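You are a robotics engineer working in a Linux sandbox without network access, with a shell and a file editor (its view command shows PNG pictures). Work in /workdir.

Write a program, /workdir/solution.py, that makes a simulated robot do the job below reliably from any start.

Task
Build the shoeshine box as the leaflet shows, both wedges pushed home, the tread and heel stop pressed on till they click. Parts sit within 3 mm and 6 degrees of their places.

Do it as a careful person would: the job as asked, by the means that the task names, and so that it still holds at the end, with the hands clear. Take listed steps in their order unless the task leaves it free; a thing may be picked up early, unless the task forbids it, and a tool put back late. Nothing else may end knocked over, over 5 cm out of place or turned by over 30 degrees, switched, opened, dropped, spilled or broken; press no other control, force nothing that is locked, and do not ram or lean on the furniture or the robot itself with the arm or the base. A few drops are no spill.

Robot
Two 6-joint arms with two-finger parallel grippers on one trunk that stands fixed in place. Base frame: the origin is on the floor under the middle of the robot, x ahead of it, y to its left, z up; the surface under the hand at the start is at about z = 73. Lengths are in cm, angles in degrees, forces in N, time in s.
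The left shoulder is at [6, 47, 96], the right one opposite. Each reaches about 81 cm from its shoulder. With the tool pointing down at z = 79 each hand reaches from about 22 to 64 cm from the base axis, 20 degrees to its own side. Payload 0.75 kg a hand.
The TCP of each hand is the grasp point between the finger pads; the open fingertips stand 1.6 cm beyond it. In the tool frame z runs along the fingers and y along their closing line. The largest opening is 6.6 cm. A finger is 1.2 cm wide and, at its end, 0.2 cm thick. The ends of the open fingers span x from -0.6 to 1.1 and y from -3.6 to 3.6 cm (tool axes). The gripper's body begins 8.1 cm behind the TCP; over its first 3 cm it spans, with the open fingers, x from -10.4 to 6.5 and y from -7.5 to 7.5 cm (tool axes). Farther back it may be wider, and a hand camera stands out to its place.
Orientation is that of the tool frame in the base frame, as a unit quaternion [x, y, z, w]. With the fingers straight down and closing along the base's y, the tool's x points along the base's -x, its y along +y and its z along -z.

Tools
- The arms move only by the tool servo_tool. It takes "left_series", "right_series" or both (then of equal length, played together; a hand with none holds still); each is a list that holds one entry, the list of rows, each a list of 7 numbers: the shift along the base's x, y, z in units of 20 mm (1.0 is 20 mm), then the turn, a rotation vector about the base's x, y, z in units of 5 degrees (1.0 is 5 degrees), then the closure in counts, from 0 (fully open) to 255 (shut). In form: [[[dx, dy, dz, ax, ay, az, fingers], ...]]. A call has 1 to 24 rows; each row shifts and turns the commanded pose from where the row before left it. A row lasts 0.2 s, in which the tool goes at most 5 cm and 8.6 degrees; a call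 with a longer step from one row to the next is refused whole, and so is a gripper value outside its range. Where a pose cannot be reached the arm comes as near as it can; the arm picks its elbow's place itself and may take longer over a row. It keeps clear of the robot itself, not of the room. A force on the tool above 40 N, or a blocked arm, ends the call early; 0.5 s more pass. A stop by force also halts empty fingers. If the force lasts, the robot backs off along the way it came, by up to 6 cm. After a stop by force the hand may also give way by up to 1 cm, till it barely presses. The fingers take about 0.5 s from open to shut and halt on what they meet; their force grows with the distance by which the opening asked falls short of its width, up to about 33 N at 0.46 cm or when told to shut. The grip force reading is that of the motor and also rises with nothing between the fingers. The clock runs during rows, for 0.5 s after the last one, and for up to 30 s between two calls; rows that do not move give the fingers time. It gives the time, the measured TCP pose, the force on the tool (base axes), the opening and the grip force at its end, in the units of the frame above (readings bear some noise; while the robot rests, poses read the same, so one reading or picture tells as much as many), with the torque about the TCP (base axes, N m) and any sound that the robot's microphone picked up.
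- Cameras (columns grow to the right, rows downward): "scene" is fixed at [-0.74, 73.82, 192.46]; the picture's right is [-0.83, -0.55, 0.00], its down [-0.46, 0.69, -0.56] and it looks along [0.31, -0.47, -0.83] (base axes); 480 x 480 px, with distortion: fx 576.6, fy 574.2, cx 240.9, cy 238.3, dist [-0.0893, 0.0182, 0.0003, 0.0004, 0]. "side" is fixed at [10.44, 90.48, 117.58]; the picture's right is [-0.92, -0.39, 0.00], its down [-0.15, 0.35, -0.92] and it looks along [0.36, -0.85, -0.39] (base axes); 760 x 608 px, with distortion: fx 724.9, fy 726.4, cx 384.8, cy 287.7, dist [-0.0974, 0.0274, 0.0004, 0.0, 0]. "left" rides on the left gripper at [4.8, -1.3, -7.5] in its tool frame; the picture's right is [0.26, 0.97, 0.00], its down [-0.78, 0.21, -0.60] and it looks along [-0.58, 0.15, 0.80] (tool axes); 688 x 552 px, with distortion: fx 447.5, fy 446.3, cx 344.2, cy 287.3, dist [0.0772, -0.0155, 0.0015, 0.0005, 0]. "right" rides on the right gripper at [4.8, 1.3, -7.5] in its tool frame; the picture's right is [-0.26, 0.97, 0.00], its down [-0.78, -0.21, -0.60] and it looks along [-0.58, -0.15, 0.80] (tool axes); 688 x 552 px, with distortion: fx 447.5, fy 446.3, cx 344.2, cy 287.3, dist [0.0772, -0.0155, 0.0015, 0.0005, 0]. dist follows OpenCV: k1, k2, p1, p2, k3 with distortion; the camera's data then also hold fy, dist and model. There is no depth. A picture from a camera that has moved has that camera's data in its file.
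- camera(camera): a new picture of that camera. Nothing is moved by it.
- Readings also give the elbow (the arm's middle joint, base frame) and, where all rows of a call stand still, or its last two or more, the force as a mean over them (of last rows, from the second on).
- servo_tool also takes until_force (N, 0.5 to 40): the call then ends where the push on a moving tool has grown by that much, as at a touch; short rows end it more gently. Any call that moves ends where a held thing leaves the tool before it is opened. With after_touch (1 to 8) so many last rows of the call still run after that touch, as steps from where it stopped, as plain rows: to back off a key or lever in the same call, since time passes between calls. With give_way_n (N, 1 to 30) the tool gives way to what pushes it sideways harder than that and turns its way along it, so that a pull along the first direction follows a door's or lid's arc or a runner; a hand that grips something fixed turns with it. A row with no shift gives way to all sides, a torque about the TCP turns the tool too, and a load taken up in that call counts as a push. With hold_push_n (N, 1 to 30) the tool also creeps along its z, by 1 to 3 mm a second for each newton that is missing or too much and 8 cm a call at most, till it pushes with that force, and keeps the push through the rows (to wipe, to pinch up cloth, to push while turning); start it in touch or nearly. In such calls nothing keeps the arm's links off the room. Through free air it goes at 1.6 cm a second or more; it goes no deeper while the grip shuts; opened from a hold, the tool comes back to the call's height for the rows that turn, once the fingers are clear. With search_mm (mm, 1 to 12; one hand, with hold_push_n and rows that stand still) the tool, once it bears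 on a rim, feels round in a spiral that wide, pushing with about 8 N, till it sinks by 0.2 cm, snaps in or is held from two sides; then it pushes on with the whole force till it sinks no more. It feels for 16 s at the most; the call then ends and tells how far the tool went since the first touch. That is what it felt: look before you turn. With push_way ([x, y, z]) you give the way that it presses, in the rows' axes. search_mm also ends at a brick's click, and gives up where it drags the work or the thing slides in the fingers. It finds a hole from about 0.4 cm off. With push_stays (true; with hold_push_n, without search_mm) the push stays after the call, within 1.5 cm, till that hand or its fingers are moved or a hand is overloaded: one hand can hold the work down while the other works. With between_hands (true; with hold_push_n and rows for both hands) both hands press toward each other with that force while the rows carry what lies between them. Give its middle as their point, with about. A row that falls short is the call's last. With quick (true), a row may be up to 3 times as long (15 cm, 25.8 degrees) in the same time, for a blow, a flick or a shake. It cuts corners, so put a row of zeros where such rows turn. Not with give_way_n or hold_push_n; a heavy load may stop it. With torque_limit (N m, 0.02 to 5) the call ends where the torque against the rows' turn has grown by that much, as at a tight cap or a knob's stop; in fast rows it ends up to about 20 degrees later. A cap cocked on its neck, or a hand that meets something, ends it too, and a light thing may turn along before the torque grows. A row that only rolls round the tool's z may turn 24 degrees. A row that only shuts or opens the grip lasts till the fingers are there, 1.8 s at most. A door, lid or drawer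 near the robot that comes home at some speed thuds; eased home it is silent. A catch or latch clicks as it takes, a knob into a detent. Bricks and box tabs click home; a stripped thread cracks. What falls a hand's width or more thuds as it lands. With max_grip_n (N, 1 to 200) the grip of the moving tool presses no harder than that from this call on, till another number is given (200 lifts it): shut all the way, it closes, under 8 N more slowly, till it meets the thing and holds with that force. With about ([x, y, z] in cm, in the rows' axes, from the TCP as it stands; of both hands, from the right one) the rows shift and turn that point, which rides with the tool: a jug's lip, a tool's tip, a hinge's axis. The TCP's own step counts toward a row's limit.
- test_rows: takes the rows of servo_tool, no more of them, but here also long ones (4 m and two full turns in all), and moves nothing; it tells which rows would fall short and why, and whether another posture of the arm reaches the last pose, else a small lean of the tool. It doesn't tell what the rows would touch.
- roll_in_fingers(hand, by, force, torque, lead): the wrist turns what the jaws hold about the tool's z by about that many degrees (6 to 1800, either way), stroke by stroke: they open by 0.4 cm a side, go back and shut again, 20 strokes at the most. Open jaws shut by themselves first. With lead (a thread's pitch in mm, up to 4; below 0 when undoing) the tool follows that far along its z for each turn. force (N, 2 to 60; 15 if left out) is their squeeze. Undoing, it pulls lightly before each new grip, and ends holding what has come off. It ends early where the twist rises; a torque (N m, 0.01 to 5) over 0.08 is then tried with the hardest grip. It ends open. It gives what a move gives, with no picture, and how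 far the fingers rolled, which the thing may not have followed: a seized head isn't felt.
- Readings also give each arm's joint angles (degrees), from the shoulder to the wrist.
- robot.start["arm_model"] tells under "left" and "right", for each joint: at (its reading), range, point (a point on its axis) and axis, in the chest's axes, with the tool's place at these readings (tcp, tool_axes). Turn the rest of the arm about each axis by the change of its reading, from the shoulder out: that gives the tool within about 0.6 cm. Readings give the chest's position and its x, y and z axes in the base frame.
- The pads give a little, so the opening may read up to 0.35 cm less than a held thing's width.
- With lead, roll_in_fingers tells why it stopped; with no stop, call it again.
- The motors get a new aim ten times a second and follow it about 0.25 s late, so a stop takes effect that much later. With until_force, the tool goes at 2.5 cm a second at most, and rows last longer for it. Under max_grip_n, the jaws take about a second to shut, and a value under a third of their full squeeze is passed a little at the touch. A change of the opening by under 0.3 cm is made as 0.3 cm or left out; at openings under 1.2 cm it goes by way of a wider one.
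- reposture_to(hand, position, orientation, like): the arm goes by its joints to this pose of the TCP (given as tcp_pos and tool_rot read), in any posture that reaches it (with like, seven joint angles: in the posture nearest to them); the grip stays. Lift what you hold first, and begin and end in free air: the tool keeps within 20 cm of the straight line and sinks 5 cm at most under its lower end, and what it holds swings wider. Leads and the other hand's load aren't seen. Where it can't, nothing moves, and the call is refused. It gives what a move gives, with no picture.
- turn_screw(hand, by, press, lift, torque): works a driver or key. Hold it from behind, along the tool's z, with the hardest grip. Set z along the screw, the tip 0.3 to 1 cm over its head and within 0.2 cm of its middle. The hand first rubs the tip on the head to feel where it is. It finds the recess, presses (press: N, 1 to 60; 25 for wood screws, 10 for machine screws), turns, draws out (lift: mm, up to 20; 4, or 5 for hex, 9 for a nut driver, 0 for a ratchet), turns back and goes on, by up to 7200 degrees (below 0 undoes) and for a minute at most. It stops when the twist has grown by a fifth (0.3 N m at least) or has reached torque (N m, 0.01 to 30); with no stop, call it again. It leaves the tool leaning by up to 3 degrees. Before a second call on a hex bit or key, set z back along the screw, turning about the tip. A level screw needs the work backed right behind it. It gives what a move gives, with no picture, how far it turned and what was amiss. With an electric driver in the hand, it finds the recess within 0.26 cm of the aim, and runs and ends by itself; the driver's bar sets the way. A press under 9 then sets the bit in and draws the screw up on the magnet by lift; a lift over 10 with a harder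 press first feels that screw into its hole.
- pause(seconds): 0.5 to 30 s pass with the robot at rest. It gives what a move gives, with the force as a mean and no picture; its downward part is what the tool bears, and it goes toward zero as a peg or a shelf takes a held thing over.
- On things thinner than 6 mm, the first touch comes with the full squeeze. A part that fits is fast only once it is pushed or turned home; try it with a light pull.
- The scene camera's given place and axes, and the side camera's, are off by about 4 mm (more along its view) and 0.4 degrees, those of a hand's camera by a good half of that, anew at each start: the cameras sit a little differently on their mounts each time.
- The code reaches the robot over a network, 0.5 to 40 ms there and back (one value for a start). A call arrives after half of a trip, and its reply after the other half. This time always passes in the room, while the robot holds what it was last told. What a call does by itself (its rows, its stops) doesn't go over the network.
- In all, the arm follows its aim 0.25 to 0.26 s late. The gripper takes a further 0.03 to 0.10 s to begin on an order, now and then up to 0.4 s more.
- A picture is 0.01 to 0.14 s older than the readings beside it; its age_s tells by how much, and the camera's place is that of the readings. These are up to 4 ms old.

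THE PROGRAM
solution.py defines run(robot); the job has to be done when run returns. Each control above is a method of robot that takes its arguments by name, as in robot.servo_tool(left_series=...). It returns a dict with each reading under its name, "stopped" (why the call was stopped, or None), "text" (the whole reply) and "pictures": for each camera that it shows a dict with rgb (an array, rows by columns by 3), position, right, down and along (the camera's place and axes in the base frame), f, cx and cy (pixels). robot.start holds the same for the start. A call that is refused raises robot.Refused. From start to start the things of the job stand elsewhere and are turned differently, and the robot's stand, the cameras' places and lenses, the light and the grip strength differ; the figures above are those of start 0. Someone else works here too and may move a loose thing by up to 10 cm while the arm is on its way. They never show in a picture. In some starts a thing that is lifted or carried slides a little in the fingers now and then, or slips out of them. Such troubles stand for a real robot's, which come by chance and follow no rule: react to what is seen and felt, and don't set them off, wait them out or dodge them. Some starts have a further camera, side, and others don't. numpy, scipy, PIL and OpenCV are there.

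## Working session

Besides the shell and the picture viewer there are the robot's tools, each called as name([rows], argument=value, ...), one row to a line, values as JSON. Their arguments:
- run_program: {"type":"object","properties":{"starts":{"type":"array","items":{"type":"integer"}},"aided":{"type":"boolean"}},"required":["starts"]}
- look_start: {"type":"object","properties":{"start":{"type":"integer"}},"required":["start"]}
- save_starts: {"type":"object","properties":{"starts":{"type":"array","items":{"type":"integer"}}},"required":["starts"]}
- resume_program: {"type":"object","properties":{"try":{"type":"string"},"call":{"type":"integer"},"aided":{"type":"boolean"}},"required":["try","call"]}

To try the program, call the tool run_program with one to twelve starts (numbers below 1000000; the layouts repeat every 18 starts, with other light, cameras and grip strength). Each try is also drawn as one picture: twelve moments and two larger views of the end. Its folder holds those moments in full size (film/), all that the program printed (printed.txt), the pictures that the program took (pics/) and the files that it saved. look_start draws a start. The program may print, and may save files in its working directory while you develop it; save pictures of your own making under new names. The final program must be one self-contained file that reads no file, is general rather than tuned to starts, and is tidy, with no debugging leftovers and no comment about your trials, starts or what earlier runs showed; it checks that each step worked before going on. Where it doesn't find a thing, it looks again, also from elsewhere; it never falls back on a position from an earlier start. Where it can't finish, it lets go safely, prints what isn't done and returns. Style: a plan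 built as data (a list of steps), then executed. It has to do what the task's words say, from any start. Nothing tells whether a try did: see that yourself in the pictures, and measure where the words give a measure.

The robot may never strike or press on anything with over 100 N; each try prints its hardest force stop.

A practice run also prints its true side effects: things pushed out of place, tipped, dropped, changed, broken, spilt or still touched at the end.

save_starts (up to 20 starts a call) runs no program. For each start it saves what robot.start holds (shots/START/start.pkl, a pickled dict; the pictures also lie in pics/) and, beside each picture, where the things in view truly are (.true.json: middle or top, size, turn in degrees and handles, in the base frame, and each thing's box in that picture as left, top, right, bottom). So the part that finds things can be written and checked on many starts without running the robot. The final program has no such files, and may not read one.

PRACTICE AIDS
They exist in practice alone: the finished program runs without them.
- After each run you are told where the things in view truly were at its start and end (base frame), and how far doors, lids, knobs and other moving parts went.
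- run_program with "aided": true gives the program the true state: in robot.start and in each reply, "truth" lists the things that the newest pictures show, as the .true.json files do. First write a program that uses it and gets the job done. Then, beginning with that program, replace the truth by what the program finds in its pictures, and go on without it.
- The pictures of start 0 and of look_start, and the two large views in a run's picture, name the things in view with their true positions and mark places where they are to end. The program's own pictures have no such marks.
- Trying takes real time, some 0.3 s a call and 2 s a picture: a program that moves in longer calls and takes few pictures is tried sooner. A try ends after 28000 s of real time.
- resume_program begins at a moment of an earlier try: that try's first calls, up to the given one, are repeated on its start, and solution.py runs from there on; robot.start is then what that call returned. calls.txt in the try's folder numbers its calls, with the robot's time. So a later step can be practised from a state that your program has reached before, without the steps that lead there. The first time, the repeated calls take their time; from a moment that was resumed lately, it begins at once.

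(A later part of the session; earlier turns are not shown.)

```bash
cd /workdir && cat src/10_parts.py
```

```text
# ---------------------------------------------------------------- the kit

UPRIGHT = frame(turn(X, 90))
GRAIN, HALO = 0.1, 4.0


class Prism:
    """Outlines (the first with the solid inside, the others holes) drawn out along z, with an optional round edge."""

    def __init__(self, loops, low, high, pose=frame(), radius=0.0, spacing=0.35, sharp=(True, True)):
        loops = [np.asarray(loop, float) for loop in loops]
        turning = [cv2.contourArea(loop.astype(np.float32), True) > 0 for loop in loops]
        self.loops = [loop if (k == 0) == turning[k] else loop[::-1] for k, loop in enumerate(loops)]
        self.low, self.high, self.pose, self.radius, self.spacing, self.sharp = low, high, pose, radius, spacing, sharp
        self.starts = np.vstack(self.loops)
        self.ends = np.vstack([np.roll(loop, -1, 0) for loop in self.loops])
        self.box = np.array([np.r_[loops[0].min(0), low], np.r_[loops[0].max(0), high]])
        self.corner = self.box[0, :2] - HALO
        solid = np.zeros(((np.ptp(self.box, axis=0)[1::-1] + 2 * HALO) / GRAIN).astype(int), np.uint8)
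        corners = [np.round((loop - self.corner) / GRAIN * 16).astype(np.int32) for loop in loops]
        cv2.fillPoly(solid, corners, 1, shift=4)
        outside, inside = (cv2.distanceTransform(m, cv2.DIST_L2, 5) for m in (1 - solid, solid))
        self.field = (outside - np.maximum(inside - 1, 0)) * GRAIN

    def edges(self):
        """Rows of point, direction, the two faces' normals, length, radius, and whether the edge is sharp."""
        rows = []

        def add(start, end, first, second, sharp):
            length = np.linalg.norm(end - start)
            count = max(1, round(length / self.spacing))
            rows.extend(np.r_[start + (end - start) * (k + 0.5) / count, unit(end - start), first, second,
                              length / count, self.radius, sharp and not self.radius] for k in range(count))

        for loop in self.loops:
            steps = np.roll(loop, -1, 0) - loop
            normals = unit(np.c_[steps[:, 1], -steps[:, 0], np.zeros(len(loop))])
            for point, step, normal, before in zip(loop, steps, normals, np.roll(normals, 1, 0)):
                add(np.r_[point, self.high], np.r_[point + step, self.high], normal, Z, self.sharp[1])
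                add(np.r_[point, self.low], np.r_[point + step, self.low], normal, -Z, self.sharp[0])
                add(np.r_[point, self.low], np.r_[point, self.high], normal, before, normal @ before < 0.8)
        rows = np.array(rows)
        rows[:, :12] = (rows[:, :12].reshape(-1, 3) @ self.pose[:3, :3].T).reshape(-1, 12)
        rows[:, :3] += self.pose[:3, 3]
        return rows

    def distance(self, points):
        """Signed distance of points given in the frame of the part."""
        p = carry(inverse(self.pose), points)
        cell = np.round((p[:, :2] - self.corner) / GRAIN).astype(int)
        kept = np.clip(cell, 0, np.array(self.field.shape[::-1]) - 1)
        flat = self.field[kept[:, 1], kept[:, 0]] + np.abs(cell - kept).max(1) * GRAIN
        tall = np.maximum(self.low - p[:, 2], p[:, 2] - self.high)
        outside = np.hypot(np.maximum(flat, 0), np.maximum(tall, 0))
        return outside + np.minimum(np.maximum(flat, tall), 0) - self.radius

    def hides(self, eye, points):
        """Which of the points the prism hides from the eye, all in the frame of the part."""
        back = inverse(self.pose)
        eye = carry(back, eye)
        rays = carry(back, points) - eye + 1e-9
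        walls = np.sort((self.box[None] - eye) / rays[:, None], 1)
        enter, leave = np.maximum(walls[:, 0].max(1), 0), np.minimum(walls[:, 1].min(1), 1)
        hidden = enter < leave
        ray = rays[hidden, :2]
        a, b = self.starts - eye[:2], self.ends - eye[:2]
        side_a, side_b = (ray[:, :1] * c[:, 1] - ray[:, 1:] * c[:, 0] for c in (a, b))
        crossing = (side_a > 0) != (side_b > 0)
        where = (a[:, 0] * b[:, 1] - a[:, 1] * b[:, 0]) / np.where(crossing, side_b - side_a, 1)
        before = (crossing & (where < enter[hidden, None] + 1e-9)).sum(1)
        within = (crossing & (where < leave[hidden, None])).sum(1) - before
        hidden[hidden] = (before % 2 == 1) | (within > 0)
        return hidden


def oblong(length, width, x=0.0, y=0.0):
    return np.array([(1, -1), (1, 1), (-1, 1), (-1, -1)]) * (length / 2, width / 2) + (x, y)


def disc(diameter, x=0.0, y=0.0, sides=16):
    a = np.arange(sides) * 2 * np.pi / sides
    return np.c_[np.cos(a), np.sin(a)] * diameter / (1 + np.cos(np.pi / sides)) + (x, y)


def mirrored(half, axis=0):
    half = np.array(half, float)
    return np.vstack([half, half[::-1] * ((-1, 1), (1, -1))[axis]])


def notch(x, width, mouth, depth, lead=0.15):
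    """A notch in an outline that runs toward +x along its lower edge, or toward -x along its upper edge."""
    s = np.sign(depth)
    w, c = s * width / 2, s * lead
    return [(x - w - c, mouth), (x - w, mouth + c), (x - w, mouth + depth),
            (x + w, mouth + depth), (x + w, mouth + c), (x + w + c, mouth)]


def board(half, thickness, holes=()):
    return [Prism([mirrored(half), *holes], -thickness / 2, thickness / 2, UPRIGHT)]


def peg(diameter, low, high, x=0.0):
    return Prism([disc(diameter - 0.2, x)], low + 0.1, high - 0.1, radius=0.1, spacing=0.15)


class Kind:
    """A sort of thing: its shape as it sits in the box, its colour, the rolls about its x with which it
    can lie, and the turns that leave it the same: about its z, and over about its x."""

    def __init__(self, name, prisms, colour=None, rolls=(0,), turns=(0, 180), over=(0,), count=1):
        self.name, self.prisms, self.colour, self.rolls, self.count = name, prisms, colour, rolls, count
        self.edges = np.vstack([prism.edges() for prism in prisms])
        points = self.edges[:, :3] + unit(self.edges[:, 6:9] + self.edges[:, 9:12]) * self.edges[:, 13:14]
        self.skin = points[np.unique(np.round(points / 0.6), axis=0, return_index=True)[1]]
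        self.hull = points[ConvexHull(points).vertices]
        self.middle, self.half = (points.min(0) + points.max(0)) / 2, np.ptp(points, axis=0) / 2
        self.reach = np.linalg.norm(points - self.middle, axis=1).max()
        centre = frame(place=self.middle)
        self.twins = np.array([centre @ frame(turn(X, b) @ turn(Z, a)) @ inverse(centre) for b in over for a in turns])

    def distance(self, points):
        return np.min([prism.distance(points) for prism in self.prisms], 0)

    def resting(self, rotation, height=TABLE):
        """The pose with this turn in which it lies at a height, its middle over the origin."""
        place = -rotation @ self.middle
        return frame(rotation, (place[0], place[1], height - (self.hull @ rotation[2]).min()))


SOLE = [(-9.2, 0.95), (-8.9, 1.55), (-8.5, 2.0), (-8, 2.3), (-7, 2.53), (-6, 2.6), (-5, 2.6), (-4, 2.53), (-3, 2.35),
        (-2, 2.1), (-1, 2.0), (0, 2.05), (1, 2.2), (2, 2.45), (3, 2.7), (4, 2.85), (5, 2.9), (6, 2.8), (7, 2.5),
        (8, 1.95), (9.2, 0.9)]
TREAD_END = [(1.9, -2.2), (2.5, -2.04), (2.94, -1.6), (3.1, -1.0), (3.1, 1.0), (2.94, 1.6), (2.5, 2.04), (1.9, 2.2)]

FLOOR = Kind("floor", [Prism([oblong(28, 16), oblong(1.32, 7.15, 11.5), oblong(1.32, 7.15, -11.5)], 0, 1.7)], "brown")
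END = Kind("end board", board(
    [(3.35, -1.2), (3.5, -1.05), (3.5, 0), (8, 0), (8, 7), *notch(6.2, 1.0, 7, -3.55), (4.75, 7),
     (2.75, 13.5), (1.5, 13.5), (1.5, 17.4), (1.2, 17.7)], 1.2, [oblong(1.1, 1.36, 0, 15.53)]), "tan", (0, 90), count=2)
SIDE = Kind("side board", board(
    [*notch(11.5, 1.32, 0, 3.5), (14, 0), (14, 7), *notch(3.8, 1.0, 7, -3.5)], 0.9), "red", (0, 90, 180), count=2)
DIVIDER = Kind("divider", board([*notch(6.2, 1.0, 0, 3.5), (8, 0), (8, 7)], 0.9), "tan", (0, 90, 180), count=2)
BRIDGE = Kind("bridge", [Prism(
    [mirrored([(15.7, -2.75), (16.5, -1.95), (16.5, 1.95), (15.7, 2.75)]), oblong(1.4, 3.15, 11.5),
     oblong(1.4, 3.15, -11.5), disc(1.32, 5), disc(1.32, -5)], 0, 1.4)], "brown", (0, 90), over=(0, 180))
WEDGE = Kind("wedge", [Prism(
    [[(-2.8, 0), (2.8, 0), (2.8, 0.6), (2.65, 0.77), (-2.8, 1.55)]], -0.5, 0.5, UPRIGHT, spacing=0.15)],
    "red", (0, 90, -90, 180), (0,), count=2)
WEDGE_OVER = at(8.0) @ frame(turn(Y, 8.14) @ turn(X, 180)) @ at(-8.0)
PILLAR = Kind("pillar", [
    peg(1.2, -1.1, 4.5), Prism([disc(2.48, sides=24)], 0.8, 2.6, spacing=0.2, sharp=(False, False)),
    Prism([disc(3.0, sides=32)], 0, 0.5, sharp=(True, False)),
    Prism([disc(3.0, sides=32)], 2.9, 3.4, sharp=(False, True))], "tan", (0, 90), range(0, 360, 15), (0, 180), 2)
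FOOTREST = Kind("footrest", [Prism(
    [mirrored(SOLE, 1), disc(1.27, 5), disc(1.27, -5), disc(0.55, 2.8), disc(0.55, 7.2),
     disc(0.55, -7.6, 1.3), disc(0.55, -7.6, -1.3)], 0, 1.2)], "grey", turns=(0,), over=(0, 180))
TREAD = Kind("tread", [Prism([mirrored(TREAD_END)], 0, 0.7, spacing=0.2),
                       peg(0.5, -0.8, 0.2, 2.2), peg(0.5, -0.8, 0.2, -2.2)], "black", (0, 180))
HEEL = Kind("heel stop", [Prism([oblong(3.6, 1.0)], 0.2, 1.2, radius=0.2, spacing=0.15),
                          peg(0.5, -0.8, 0.2, 1.3), peg(0.5, -0.8, 0.2, -1.3)], "brass", (90, 180, 0))
SLOTS = list(zip((SIDE, SIDE, DIVIDER, DIVIDER, END, END), np.arange(-2.5, 3) * 5.4))
CHEEKS = [(y + side * (kind.half[1] + 0.45) + dy, z) for kind, y in SLOTS for side in (-1, 1)
          for dy, z in ((-0.4, 0.8), (-0.4, 3.2), (0.4, 3.2), (0.4, 0.8))]
RACK = Kind("rack", [Prism([oblong(16, 31)], 0, 0.8),
                     Prism([[(-15, 0.4), *CHEEKS, (15, 0.4)]], -3, 3, frame(np.c_[Y, Z, X]))])
TRAY = Kind("fittings board", [
    Prism([oblong(20, 17), disc(1.32, -6, 5.5), disc(1.32, 2, 5.5)], 0, 1.4),
    Prism([oblong(2.7, 2.7, -4.5, -4)], 1.4, 2.4), Prism([oblong(1.9, 1.6, 5.5, -4)], 1.4, 2.4)], "grey", turns=(0,))
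PLATFORM = Kind("platform", [Prism([oblong(14, 120, 11.2)], 78.3, 83.3, spacing=20)])


@dataclass(eq=False)
class Thing:
    kind: Kind
    pose: np.ndarray
    seat: np.ndarray = None
    home: bool = False

    @property
    def middle(self):
        return carry(self.pose, self.kind.middle)

    def distance(self, points):
        return self.kind.distance(carry(inverse(self.pose), points))

    @property
    def skin(self):
        return carry(self.pose, self.kind.skin)


def stocked_rack():
    """The rack with the six boards that stand in it at first."""
    return [Thing(kind, at(0, y, 0.8) @ kind.resting(np.eye(3))) for kind, y in SLOTS] + [Thing(RACK, at(z=TABLE))]
```

```bash
cd /workdir && (timeout 200 python /tmp/dry.py "[8,0,4]" > /tmp/before.txt 2>&1 &) ; sleep 8; cat > /tmp/e2.py <<'EOF'
exec(open('/tmp/ed.py').read())
sub('40','''        open_to = np.broadcast_to([grasp.opening for grasp in choices], cost.shape)
        kept = np.isfinite(cost)
''','''        kept = np.isfinite(cost)
        opened, shut = np.array([(grasp.opening, grasp.width) for grasp in choices])[kept.nonzero()[1]].T
''')
sub('40','''        gap = np.min([scene.room(arm, stop[kept], open_to[kept], things if k < 3 else others)
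                      for k, stop in enumerate(q)], 0)
        cost[kept] += tightness(gap, 0.04) + 10 * crowding(arm, q[0][kept], open_to[kept])''','''        gaps = [scene.room(arm, stop[kept], opened, things if k < 3 else others) for k, stop in enumerate(q)]
        gap = np.min([*gaps, scene.room(arm, q[0][kept], shut, others)], 0)
        cost[kept] += tightness(gap, 0.04) + 10 * crowding(arm, q[0][kept], opened)''')
sub('60','''def sits(kind, off):
    joint = JOINTS[kind]
    return (np.abs(off) < 0.35 + np.abs(joint.way) * (joint.rest + joint.spare - 0.35)).all()''','''def sits(kind, off):
    """Whether a part is far enough in. For a wedge, which is still to be pushed home, its tip is enough."""
    joint = JOINTS[kind]
    far = joint.entry - 0.4 if kind is WEDGE else joint.rest + joint.spare
    return (np.abs(off) < 0.35 + np.abs(joint.way) * (far - 0.35)).all()''')
sub('60','''    """The loose parts that lie over the floor of the box, or where one of its parts belongs."""''','''    """The loose parts that lie in or on the box, or where one of its parts belongs."""''')
sub('60','''    return [part for part in shop.loose()
            if part not in held and (over(part.middle) < 0 or gap_between([part], room) < -0.1)]''','''    return [part for part in shop.loose() if part not in held and (
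        over(part.middle) < 0 or gap_between([part], room) < (0.5 if part.skin[:, 2].min() > TABLE + 3 else -0.1))]''')
sub('60','''    empty_hands(shop, arm)
    if arm is None:
''','''    if arm is None or litter(shop):
        empty_hands(shop)
''')
sub('60','''        arm = next(arm for arm in shop.arms if arm.held)
    part = arm.held
''','''        arm = next(arm for arm in shop.arms if arm.held)
    empty_hands(shop, arm)
    part = arm.held
''')
block('55','def put_away(shop, arm):','def empty_hands','''def put_away(shop, arm):
    """Sets down what an arm holds, on the best free place that it reaches with the grasp that it has.

    At worst the part is let go as it hangs in the upright hand, just over the table.
    """
    part, scene = arm.held, shop.scene
    places, _, cramped = free_places(shop, part)
    spots = at(*places[:, :2, 3].T, yaw=shop.chance.uniform(0, 360, len(places)))
    hanging = part.kind.resting(turn(Y, 180) @ arm.grasp[:3, :3])
    ways = [(places @ twin, 0) for twin in part.kind.twins] + [(spots @ at(z=z) @ hanging, 40 + 5 * z) for z in (0, 1)]
    poses, cramped = np.vstack([way for way, _ in ways]), np.concatenate([cramped + cost for _, cost in ways])
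    held, far = [arm.hold], np.linalg.norm(poses[:, :3, 3] - part.middle, axis=1)
    costs = hold_costs(scene, arm, held, poses, [])[:, 0] + cramped + far / 10
    for some in np.array_split(np.argsort(costs), len(costs) // 100 + 1):
        whole = costs[some] + hold_costs(scene, arm, held, poses[some], [], scene.but(part))[:, 0]
        if np.isfinite(whole).any():
            return shop.set_down(arm, poses[some[whole.argmin()]])
    raise Trouble(f"there is no place to put the {part.kind.name} down")


''')
EOF
python /tmp/e2.py; timeout 400 python /tmp/dry.py "[8,0,4]"; cat /tmp/before.txt
```

```text
8 t64 site [41.3 -3. ] 96, 27, (inf|7), R:brid 4, drag l 11/13, ||, L:end  6, L:end  0, L:side 2, L:side 0, (inf|13), L:divi 5, R:divi 6, L:divi 1, R:brid 3, (inf|14), R:wedg 10, L:wedg 4, R:wedg 3, R:pill 1, R:pill 0, (inf|5), R:trea 1, R:foot 3, R:trea 4, R:heel 10
0 t108 site [41.  2.] 91, 9, RAKE brid, (inf|18), R:trea 12, (inf|2), R:pill 0, (inf|3), R:pill 1, (inf|65), R:wedg 4, drag l 0/13, ||, L:end  4, L:end  0, L:side 1, L:side 1, L:divi 2, L:divi 1, L:brid 4, (inf|7), R:wedg 4, L:wedg 3, R:wedg 4, R:pill 1, R:pill 1, (inf|inf), RAKE foot, R:foot 3, R:trea 5, (inf|14), R:heel 5, R:heel 5
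4 t70 site [41.  3.] 91, 7, RAKE brid, site [41.  5.] 91, 8, (inf|7), L:wedg 3, (inf|7), R:trea 1, drag l 0/13, ||, L:end  2, L:end  0, L:side 1, L:side 2, L:divi 1, L:divi 1, L:brid 2, L:wedg 3, R:wedg 3, R:pill 2, R:pill 0, (inf|inf), RAKE foot, R:foot 4, R:trea 6, (inf|9), R:heel 1, R:heel 5
8 t51 site [41.3 -3. ] 96, 27, (inf|7), R:brid 4, drag l 11/13, ||, L:end  6, L:end  0, L:side 2, L:side 0, (inf|13), L:divi 5, R:divi 6, L:divi 1, R:brid 3, R:wedg 12, R:wedg 13, R:pill 1, R:pill 0, (inf|5), R:trea 1, R:foot 3, R:trea 4, R:heel 6
0 t95 site [41.  2.] 91, 9, RAKE brid, (inf|17), R:trea 12, (inf|2), R:pill 0, (inf|3), R:pill 1, (inf|65), R:wedg 4, drag l 0/13, ||, L:end  4, L:end  0, L:side 1, L:side 1, L:divi 2, L:divi 1, L:brid 4, (inf|7), R:wedg 4, L:wedg 3, R:wedg 4, R:pill 1, R:pill 1, (inf|inf), RAKE foot, R:foot 3, R:trea 5, (inf|14), R:heel 5, R:heel 5
```

```bash
cd /workdir && cat > /tmp/t2.py <<'EOF'
exec(open('/workdir/dev/lab.py').read())
import re
old=open('/workdir/dev/src_030/40_planning.py').read(); old=old[old.index('def hold_costs'):old.index('def best_poke')].replace('def hold_costs','def old_costs'); exec(old)
cal={h:Linkage(h) for h in SIDES}; arms=[Arm(h,cal) for h in SIDES]; scene=Scene(); site=at(42,1,TABLE,91); built=[Thing(FLOOR,site)]
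for kind in list(SEATS)[1:]:
    for seat in SEATS[kind]:
        pose,shifts=approach(kind,site@seat)
        for arm in arms:
            a,b=(f(scene,arm,GRASPS[kind],pose@kind.twins,shifts,built+[Thing(kind,pose)]).min(0) for f in (old_costs,hold_costs))
            ch=np.flatnonzero(np.isfinite(a)&(b>a+0.3)&(a<12))
            print(kind.name,arm.side,'best %.1f %.1f'%(a.min(),b.min()),(a<12).sum(),len(ch),[(GRASPS[kind][g].width,int(round(np.degrees(np.arccos(abs(GRASPS[kind][g].pose[2,2]))))),round(float(a[g]),1),round(float(b[g]),1)) for g in ch[np.argsort(a[ch])][:9]])
        built.append(Thing(kind,site@seat))
EOF
timeout 300 python /tmp/t2.py
```

```text
end board left best 1.4 1.4 31 0 []
end board right best 0.0 0.0 124 0 []
end board left best 0.0 0.0 124 0 []
end board right best 2.0 2.0 22 0 []
side board left best 0.7 0.7 52 0 []
side board right best 2.1 2.1 28 0 []
side board left best 0.0 0.0 124 0 []
side board right best 0.0 0.0 124 0 []
divider left best 1.2 1.2 30 0 []
divider right best 0.0 0.0 30 0 []
divider left best 0.0 0.0 30 0 []
divider right best 2.1 2.1 24 0 []
bridge left best 0.1 0.1 78 0 []
bridge right best 0.3 0.3 64 0 []
wedge left best 1.7 1.7 36 2 [(1.0, 30, 5.4, inf), (1.0, 30, 5.9, inf)]
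wedge right best inf inf 0 0 []
wedge left best inf inf 0 0 []
wedge right best 1.7 1.7 34 0 []
pillar left best 0.0 0.0 122 0 []
pillar right best 0.7 0.7 92 0 []
pillar left best 0.6 0.6 92 0 []
pillar right best 0.1 0.1 120 0 []
footrest left best 0.6 0.6 10 0 []
footrest right best 0.6 0.6 11 0 []
tread left best 0.7 0.7 102 34 [(4.4, 15, 2.6, 3.1), (4.4, 15, 2.6, 3.1), (4.4, 15, 2.6, 3.1), (4.4, 15, 2.6, 3.1), (4.4, 23, 2.8, 3.3), (4.4, 23, 2.8, 3.3), (4.4, 23, 2.8, 3.3), (4.4, 23, 2.8, 3.3), (4.4, 8, 3.0, 3.5)]
tread right best 1.8 1.8 36 12 [(4.4, 38, 3.7, 4.2), (4.4, 38, 3.7, 4.2), (4.4, 45, 3.8, 4.3), (4.4, 45, 3.8, 4.3), (4.4, 38, 3.9, 4.4), (4.4, 38, 3.9, 4.4), (4.4, 52, 4.2, 4.7), (4.4, 52, 4.2, 4.7), (4.4, 30, 5.6, 6.1)]
heel stop left best 1.2 1.2 22 10 [(4.0, 38, 1.2, 2.8), (4.0, 38, 1.2, 2.8), (4.0, 45, 1.3, 3.3), (4.0, 45, 1.3, 3.3), (4.0, 38, 1.4, 3.1), (4.0, 38, 1.4, 3.1), (4.0, 30, 3.5, 4.7), (4.0, 30, 3.5, 4.7), (4.0, 30, 4.6, 5.8)]
heel stop right best 0.1 0.1 98 40 [(4.0, 23, 0.3, 0.9), (4.0, 23, 0.3, 0.9), (4.0, 23, 0.3, 0.9), (4.0, 23, 0.3, 0.9), (4.0, 30, 0.6, 1.8), (4.0, 30, 0.6, 1.7), (4.0, 30, 0.6, 1.7), (4.0, 30, 0.6, 1.8), (4.0, 38, 0.9, 2.5)]
```

```bash
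cd /workdir && python - <<'EOF'
exec(open('/tmp/ed.py').read())
sub('40','''        gaps = [scene.room(arm, stop[kept], opened, things if k < 3 else others) for k, stop in enumerate(q)]
        gap = np.min([*gaps, scene.room(arm, q[0][kept], shut, others)], 0)
''','''        gap = np.min([scene.room(arm, stop[kept], opened, things if k < 3 else others) for k, stop in enumerate(q)], 0)
        gap[scene.room(arm, q[0][kept], shut, others) < 0.04] = 0
''')
EOF
timeout 300 python /tmp/t2.py | grep -v "0 \[\]"; cat > /tmp/t3.py <<'EOF'
exec(open('/workdir/dev/lab.py').read())
cal={h:Linkage(h) for h in SIDES}; arm=Arm('left',cal); scene=Scene(); site=at(42,1,TABLE,91); built=[Thing(k,site@s) for k in (FLOOR,END,SIDE,DIVIDER,BRIDGE) for s in SEATS[k]]
pose,shifts=approach(WEDGE,site@SEATS[WEDGE][0])
for g in GRASPS[WEDGE][:68]:
    T=pose@g.pose; 
    if T[1,2]>0.1: print(np.round(T[:3,2],2),np.round(g.pose[0,3],1),np.round(T[1,0],1),[round(float(scene.gaps(placed(t,hand_balls('left',o))[None],built[1:3])[0]),2) for o,t in ((1.0,T),(2.6,T),(1.0,shifted(T,0.7*pose[:3,0])))])
EOF
timeout 100 python /tmp/t3.py
```

```text
wedge left best 1.7 1.7 36 2 [(1.0, 30, 5.4, inf), (1.0, 30, 5.9, inf)]
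[-0.    0.13 -0.99] -2.0 1.0 [0.84, 0.87, 0.14]
[-0.    0.13 -0.99] -2.4 -1.0 [0.83, 0.86, 0.13]
[-0.    0.26 -0.97] -1.9 1.0 [0.61, 0.66, -0.05]
[-0.    0.26 -0.97] -2.3 -1.0 [0.61, 0.65, -0.06]
[-0.01  0.38 -0.92] -1.8 0.9 [0.2, 0.42, -0.21]
[-0.01  0.38 -0.92] -2.2 -0.9 [0.2, 0.42, -0.22]
[-0.01  0.5  -0.87] -1.7 0.9 [-0.1, 0.22, -0.33]
[-0.01  0.5  -0.87] -2.1 -0.9 [-0.1, 0.22, -0.34]
[-0.01  0.61 -0.79] -1.6 0.8 [-0.5, 0.1, -0.41]
[-0.01  0.61 -0.79] -2.0 -0.8 [-0.5, 0.1, -0.42]
[-0.01  0.71 -0.71] -1.6 0.7 [-0.58, 0.1, -0.26]
[-0.01  0.71 -0.71] -1.9 -0.7 [-0.57, 0.1, -0.26]
[-0.01  0.79 -0.61] -1.5 0.6 [-0.34, 0.1, -0.2]
[-0.01  0.79 -0.61] -1.8 -0.6 [-0.34, 0.1, -0.2]
[-0.02  0.87 -0.5 ] -1.5 0.5 [-0.3, 0.1, -0.3]
[-0.02  0.87 -0.5 ] -1.7 -0.5 [-0.3, 0.1, -0.3]
[-0.    0.13 -0.99] -0.5 1.0 [-0.27, 0.0, -0.34]
[-0.    0.13 -0.99] -0.9 -1.0 [-0.28, 0.0, -0.35]
[-0.    0.26 -0.97] -0.4 1.0 [-0.36, 0.0, -0.3]
[-0.    0.26 -0.97] -0.8 -1.0 [-0.37, 0.0, -0.3]
[-0.01  0.38 -0.92] -0.3 0.9 [-0.44, 0.0, -0.3]
[-0.01  0.38 -0.92] -0.7 -0.9 [-0.45, 0.0, -0.3]
[-0.01  0.5  -0.87] -0.2 0.9 [-0.32, 0.0, -0.3]
[-0.01  0.5  -0.87] -0.6 -0.9 [-0.32, 0.0, -0.3]
[-0.01  0.61 -0.79] -0.1 0.8 [-0.22, 0.0, -0.3]
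[-0.01  0.61 -0.79] -0.5 -0.8 [-0.22, 0.0, -0.3]
[-0.01  0.71 -0.71] -0.1 0.7 [-0.2, 0.0, -0.3]
[-0.01  0.71 -0.71] -0.4 -0.7 [-0.2, 0.0, -0.31]
[-0.01  0.79 -0.61] -0.0 0.6 [-0.32, 0.0, -0.39]
[-0.01  0.79 -0.61] -0.3 -0.6 [-0.33, 0.0, -0.4]
[-0.02  0.87 -0.5 ] 0.0 0.5 [-0.46, 0.0, -0.46]
[-0.02  0.87 -0.5 ] -0.2 -0.5 [-0.46, 0.0, -0.47]
```

```bash
cd /workdir && python - <<'EOF'
exec(open('/tmp/ed.py').read())
sub('65','''            costs = hold_costs(shop.scene, arm, choices, wedge.pose[None], [shift], shop.scene.things)[0]
''','''            ends = np.array([wedge.pose, shifted(wedge.pose, shift)])
            costs = hold_costs(shop.scene, arm, choices, ends, [], shop.scene.things).max(0)
''')
EOF
cat > /tmp/t4.py <<'EOF'
exec(open('/workdir/dev/lab.py').read())
old=open('/workdir/dev/src_030/40_planning.py').read(); old=old[old.index('def hold_costs'):old.index('def best_poke')].replace('def hold_costs','def old_costs'); exec(old)
choices = [grasp for grasp in GRASPS[WEDGE] if grasp.width == 1.0]
for run in ('030_start110','030_start111','030_start112','030_start113','030_start114','028_start88','027_start80'):
    n=[int(l.split()[0]) for l in open(f'/workdir/runs/{run}/out.txt') if 'checkpoint push the wedges' in l][0]
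    shop=ck(run,n)
    for arm,wedge in zip(shop.arms,left_to_right(shop.built(WEDGE))):
        home=target(shop,WEDGE,wedge.seat); way=home[:3,0]; shift=((home-wedge.pose)[:3,3]@way+0.3)*way
        a=old_costs(shop.scene,arm,choices,wedge.pose[None],[shift],shop.scene.things)[0]
        ends=np.array([wedge.pose,shifted(wedge.pose,shift)])
        b=hold_costs(shop.scene,arm,choices,ends,[],shop.scene.but(wedge)).max(0)
        c=hold_costs(shop.scene,arm,choices,ends,[],shop.scene.things).max(0)
        print(run,arm.side,np.linalg.norm(shift).round(2),[(round(x.min(),1),choices[x.argmin()].pose[0,2].round(2),choices[x.argmin()].pose[0,3].round(1)) for x in (a,b,c)])
EOF
timeout 200 python /tmp/t4.py | sed 's/np.float64//g'
```

```text
030_start110 left 0.78 [((1.9), (0.0), (-2.5)), ((1.9), (0.0), (-2.5)), ((1.9), (0.0), (-2.5))]
030_start110 right 0.64 [((1.8), (0.13), (-2.6)), ((1.8), (0.13), (-2.6)), ((1.8), (0.13), (-2.6))]
030_start111 left 0.37 [((1.9), (0.0), (-2.5)), ((1.9), (0.0), (-2.5)), ((1.9), (0.0), (-2.5))]
030_start111 right 0.54 [((1.6), (0.13), (-2.2)), ((1.6), (0.13), (-2.2)), ((1.6), (0.13), (-2.2))]
030_start112 left 0.51 [((1.8), (0.0), (-2.1)), ((1.8), (0.0), (-2.1)), ((1.8), (0.0), (-2.1))]
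030_start112 right 0.54 [((1.4), (0.0), (-2.5)), ((1.4), (0.13), (-2.6)), ((1.4), (0.13), (-2.6))]
030_start113 left 0.47 [((2.2), (0.0), (-2.1)), ((2.2), (0.0), (-2.1)), ((2.2), (0.0), (-2.1))]
030_start113 right 0.57 [((1.5), (0.0), (-2.5)), ((1.5), (0.13), (-2.6)), ((1.5), (0.13), (-2.6))]
030_start114 left 0.41 [((1.8), (0.0), (-2.1)), ((1.8), (0.0), (-2.1)), ((1.8), (0.0), (-2.1))]
030_start114 right 0.75 [((1.7), (0.0), (-2.5)), ((1.7), (0.0), (-2.5)), ((1.7), (0.0), (-2.5))]
028_start88 left 0.45 [((1.6), (0.0), (-2.5)), ((1.6), (0.0), (-2.5)), ((1.6), (0.0), (-2.5))]
028_start88 right 0.36 [((1.8), (0.0), (-2.1)), ((1.8), (0.0), (-2.1)), ((1.8), (0.0), (-2.1))]
027_start80 left 0.59 [((2.2), (0.0), (-2.5)), ((2.2), (0.0), (-2.5)), ((2.2), (0.0), (-2.5))]
027_start80 right 0.57 [((1.7), (0.0), (-2.1)), ((1.7), (0.0), (-2.1)), ((1.7), (0.0), (-2.1))]
```

```bash
cd /workdir && python - <<'EOF'
exec(open('/tmp/ed.py').read())
sub('65','choices, ends, [], shop.scene.things).max(0)','choices, ends, [], shop.scene.but(wedge)).max(0)')
EOF
cat > dev/piclist.py <<'EOF'
import glob,os,sys,json
run=sys.argv[1]; a,b=int(sys.argv[2]),int(sys.argv[3])
fs=sorted((int(os.path.basename(f).split('_')[0]),f) for f in glob.glob(f'/workdir/runs/{run}/pics/*.json'))
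print(' '.join('%d%s(%d)'%(n,os.path.basename(f).split('_')[1][0],json.load(open(f))['position'][2]) for n,f in fs if a<=n<=b and n>0))
EOF
python dev/piclist.py 031_start122 150 800
```

```text
163r(88) 171r(87) 174r(93) 176r(100) 179r(85) 182r(85) 185r(91) 191l(88) 202l(86) 210l(95) 212l(91) 216l(99) 218l(86) 235l(97) 237l(104) 239l(89) 241l(86) 256l(97) 260l(97) 262l(97) 264l(91) 266l(86) 268l(86) 271l(105) 284l(102) 286r(89) 291r(81) 298r(81) 299l(100) 302r(96) 305r(86) 307r(87) 323l(104) 324r(87) 326r(91) 329r(91) 334l(86) 337l(107) 340l(91) 342l(102) 358l(112) 361l(112) 363l(108) 365l(115) 367l(117) 369l(114) 372l(114) 374l(104) 377l(112) 379l(113) 381l(113) 384r(112) 387r(113) 389r(113) 391r(114) 393r(111) 395r(114) 398r(114) 401r(105) 403r(112) 405r(115) 407r(113) 411l(95) 414l(91) 417l(98) 419l(103) 431l(110) 435l(114) 437l(106) 439l(108) 441l(114) 443l(119) 446l(113) 448l(110) 450l(116) 452l(117) 454l(113) 457r(111) 460r(113) 462r(110) 465r(112) 467r(114) 469r(111) 472r(114) 474r(109) 476r(119) 478r(117) 480r(115) 484l(96) 487l(91) 490l(91) 493l(103) 507l(112) 510l(115) 512l(109) 515l(114) 517l(111) 519l(110) 522l(112) 524l(109) 526l(114) 528l(118) 530l(111) 533r(111) 536r(114) 538r(112) 540r(113) 542r(114) 544r(115) 548r(115) 550r(110) 552r(112) 554r(117) 556r(115) 559l(95) 562l(95) 566l(95) 568l(102) 578l(100) 581r(87) 583r(87) 588r(87) 589l(98) 591r(87) 593r(90) 595r(96) 610l(102) 611r(96) 614r(87) 616r(87) 621l(93) 624l(93) 626l(95) 628l(92) 640l(99) 643r(87) 647r(95) 650r(95) 651l(93) 653r(107) 655r(95) 657r(102) 664r(102) 665l(92) 673l(94) 674r(102) 676r(89) 678r(95) 686l(93) 689l(93) 692l(88) 702l(109) 704l(92) 707l(105) 709l(93) 712l(93) 715l(86) 717l(93) 728l(99) 730r(102) 733r(93) 737r(93) 738l(93) 740r(93) 742r(102) 745r(98) 751r(98) 752l(92) 760l(94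) 761r(98) 763r(89) 767r(85) 772l(90) 774l(95) 776l(90) 778l(93) 780l(95) 782l(93) 784l(93) 796l(98) 799r(87)
```

```bash
cd /workdir && cat > dev/pick.py <<'EOF'
import sys,glob,os,cv2,numpy as np
run,cols,scale=sys.argv[1],int(sys.argv[2]),float(sys.argv[3]); ims=[]
for n in sys.argv[4:]:
    f=glob.glob(f'/workdir/runs/{run}/pics/{int(n):03d}_*.png')[0]
    im=cv2.resize(cv2.imread(f)[::-1,::-1].copy(),None,fx=scale,fy=scale,interpolation=cv2.INTER_AREA)
    cv2.putText(im,os.path.basename(f)[:-4],(3,16),0,0.55,(0,0,255),2); ims.append(im)
while len(ims)%cols: ims.append(ims[0]*0)
cv2.imwrite('/tmp/a.png',np.vstack([np.hstack(ims[k:k+cols]) for k in range(0,len(ims),cols)]))
EOF
python dev/pick.py 031_start122 4 0.5 334 340 342 411 414 417 419 484 487 490 493 559 562 566 568 578; awk '$1>=315 && $1<=340' runs/031_start122/calls.txt | tr '\n' ';'
```

```text
315 803.6 s servo_tool;316 806.2 s servo_tool;317 806.2 s camera;318 811.6 s servo_tool;319 813.9 s servo_tool;320 813.9 s camera;321 816.5 s servo_tool;322 816.5 s camera;323 820.2 s servo_tool;324 820.2 s camera;325 822.8 s servo_tool;326 822.8 s camera;327 825.1 s servo_tool;328 825.1 s camera;329 830.5 s servo_tool;330 832.5 s servo_tool;331 832.5 s camera;332 837.1 s servo_tool;333 837.1 s camera;334 840.9 s servo_tool;335 840.9 s camera;336 845.7 s servo_tool;337 845.7 s camera;338 848.8 s servo_tool;339 848.8 s camera;340 853.0 s servo_tool;
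```

View /tmp/a.png

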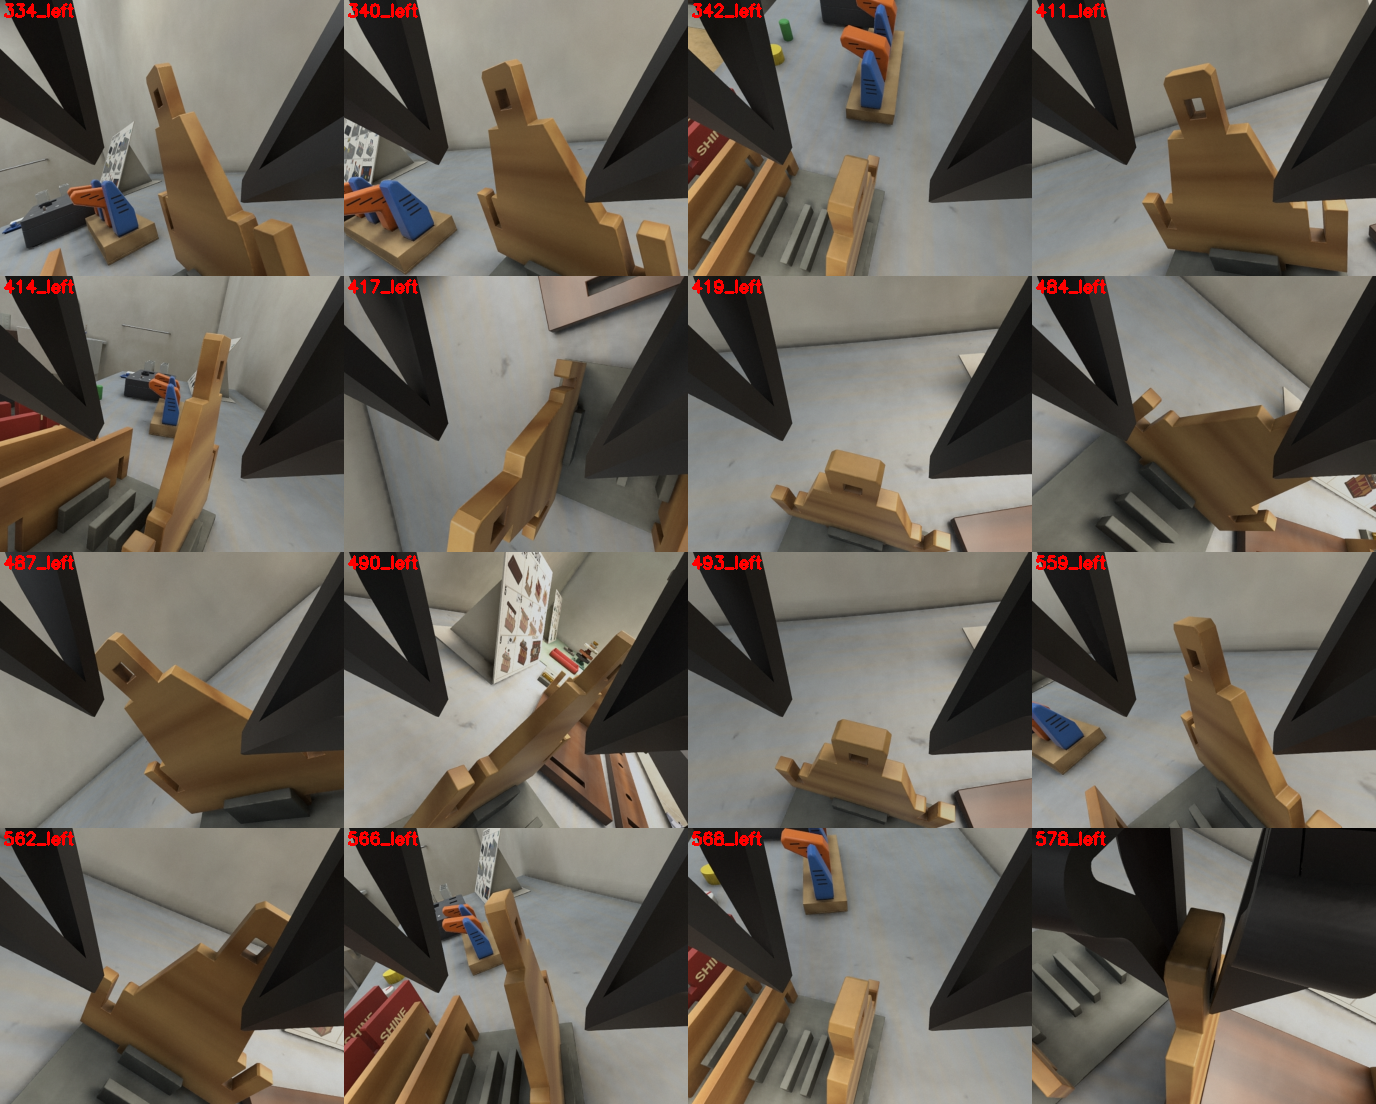

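```bash
cd /workdir && python - <<'EOF'
exec(open('/tmp/ed.py').read())
sub('70','PATIENCE = 5','PATIENCE = 8')
EOF
cat > /tmp/t5.py <<'EOF'
exec(open('/workdir/dev/lab.py').read())
run='030_start110'
n=[int(l.split()[0]) for l in open(f'/workdir/runs/{run}/out.txt') if 'checkpoint put in the wedge no. 1' in l][0]
shop=ck(run,n); arm=shop.arms[1]
shop.set_down=lambda arm,pose: print('down',pose[:3,3],pose[2,:3],(pose@inverse(arm.grasp))[:3,2])
for kind in (WEDGE,HEEL,FOOTREST):
  for swing in (0,60,120):
    part=shop.loose(kind)[0]; arm.held=part; arm.grip=GRASPS[kind][16]; arm.grasp=frame(turn(Y,swing),PAD)@frame(place=-PAD)@inverse(arm.grip.pose)
    t=time.time()
    try: put_away(shop,arm)
    except Trouble as e: print(e)
    print(kind.name,swing,round(time.time()-t,1))
print(litter(shop))
EOF
timeout 300 python /tmp/t5.py; python dev/final.py; bash dev/b.sh "PATIENCE=5"
```

```text
unused attr missing
155199 bytes 3089 lines; over 120: 0 over 130: 0Traceback (most recent call last):
  File "/tmp/t5.py", line 10, in <module>
    try: put_away(shop,arm)
         ~~~~~~~~^^^^^^^^^^
  File "/tmp/_all.py", line 2297, in put_away
    spots = at(*places[:, :2, 3].T, yaw=shop.chance.uniform(0, 360, len(places)))
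                                        ^^^^^^^^^^^
  File "/tmp/_all.py", line 1754, in chance
    return np.random.default_rng(int(self.rig.reply["clock"]))
                                     ^^^^^^^^^^^^^^
AttributeError: 'Rig' object has no attribute 'reply'
```

```bash
cd /workdir && sed -i "s/^shop=ck(run,n); arm/shop=ck(run,n); shop.rig.reply={'clock':5}; arm/" /tmp/t5.py && timeout 300 python /tmp/t5.py
```

```text
down [ 38.36 -25.03  73.  ] [0. 0. 1.] [ 0.  0. -1.]
wedge 0 0.2
down [ 37.69 -25.    75.42] [-0.87  0.    0.5 ] [ 0. -0. -1.]
wedge 60 0.2
down [ 37.69 -25.    75.72] [-0.87  0.   -0.5 ] [ 0. -0. -1.]
wedge 120 0.2
down [ 38.84 -20.37  74.1 ] [ 0.    0.93 -0.37] [-0.01  0.14 -0.99]
heel stop 0 0.1
down [ 36.63 -22.7   75.34] [ 0.  0. -1.] [ 0. -0. -1.]
heel stop 60 0.2
down [ 36.75 -22.92  75.23] [ 0.   -0.87 -0.5 ] [ 0. -0. -1.]
heel stop 120 0.2
down [ 30.76 -24.73  73.  ] [0. 0. 1.] [ 0.  0. -1.]
footrest 0 0.2
down [ 26.93 -25.33  80.97] [-0.87  0.    0.5 ] [-0.  0. -1.]
footrest 60 0.2
down [ 26.93 -25.33  81.57] [-0.87  0.   -0.5 ] [-0.  0. -1.]
footrest 120 0.2
[]
```

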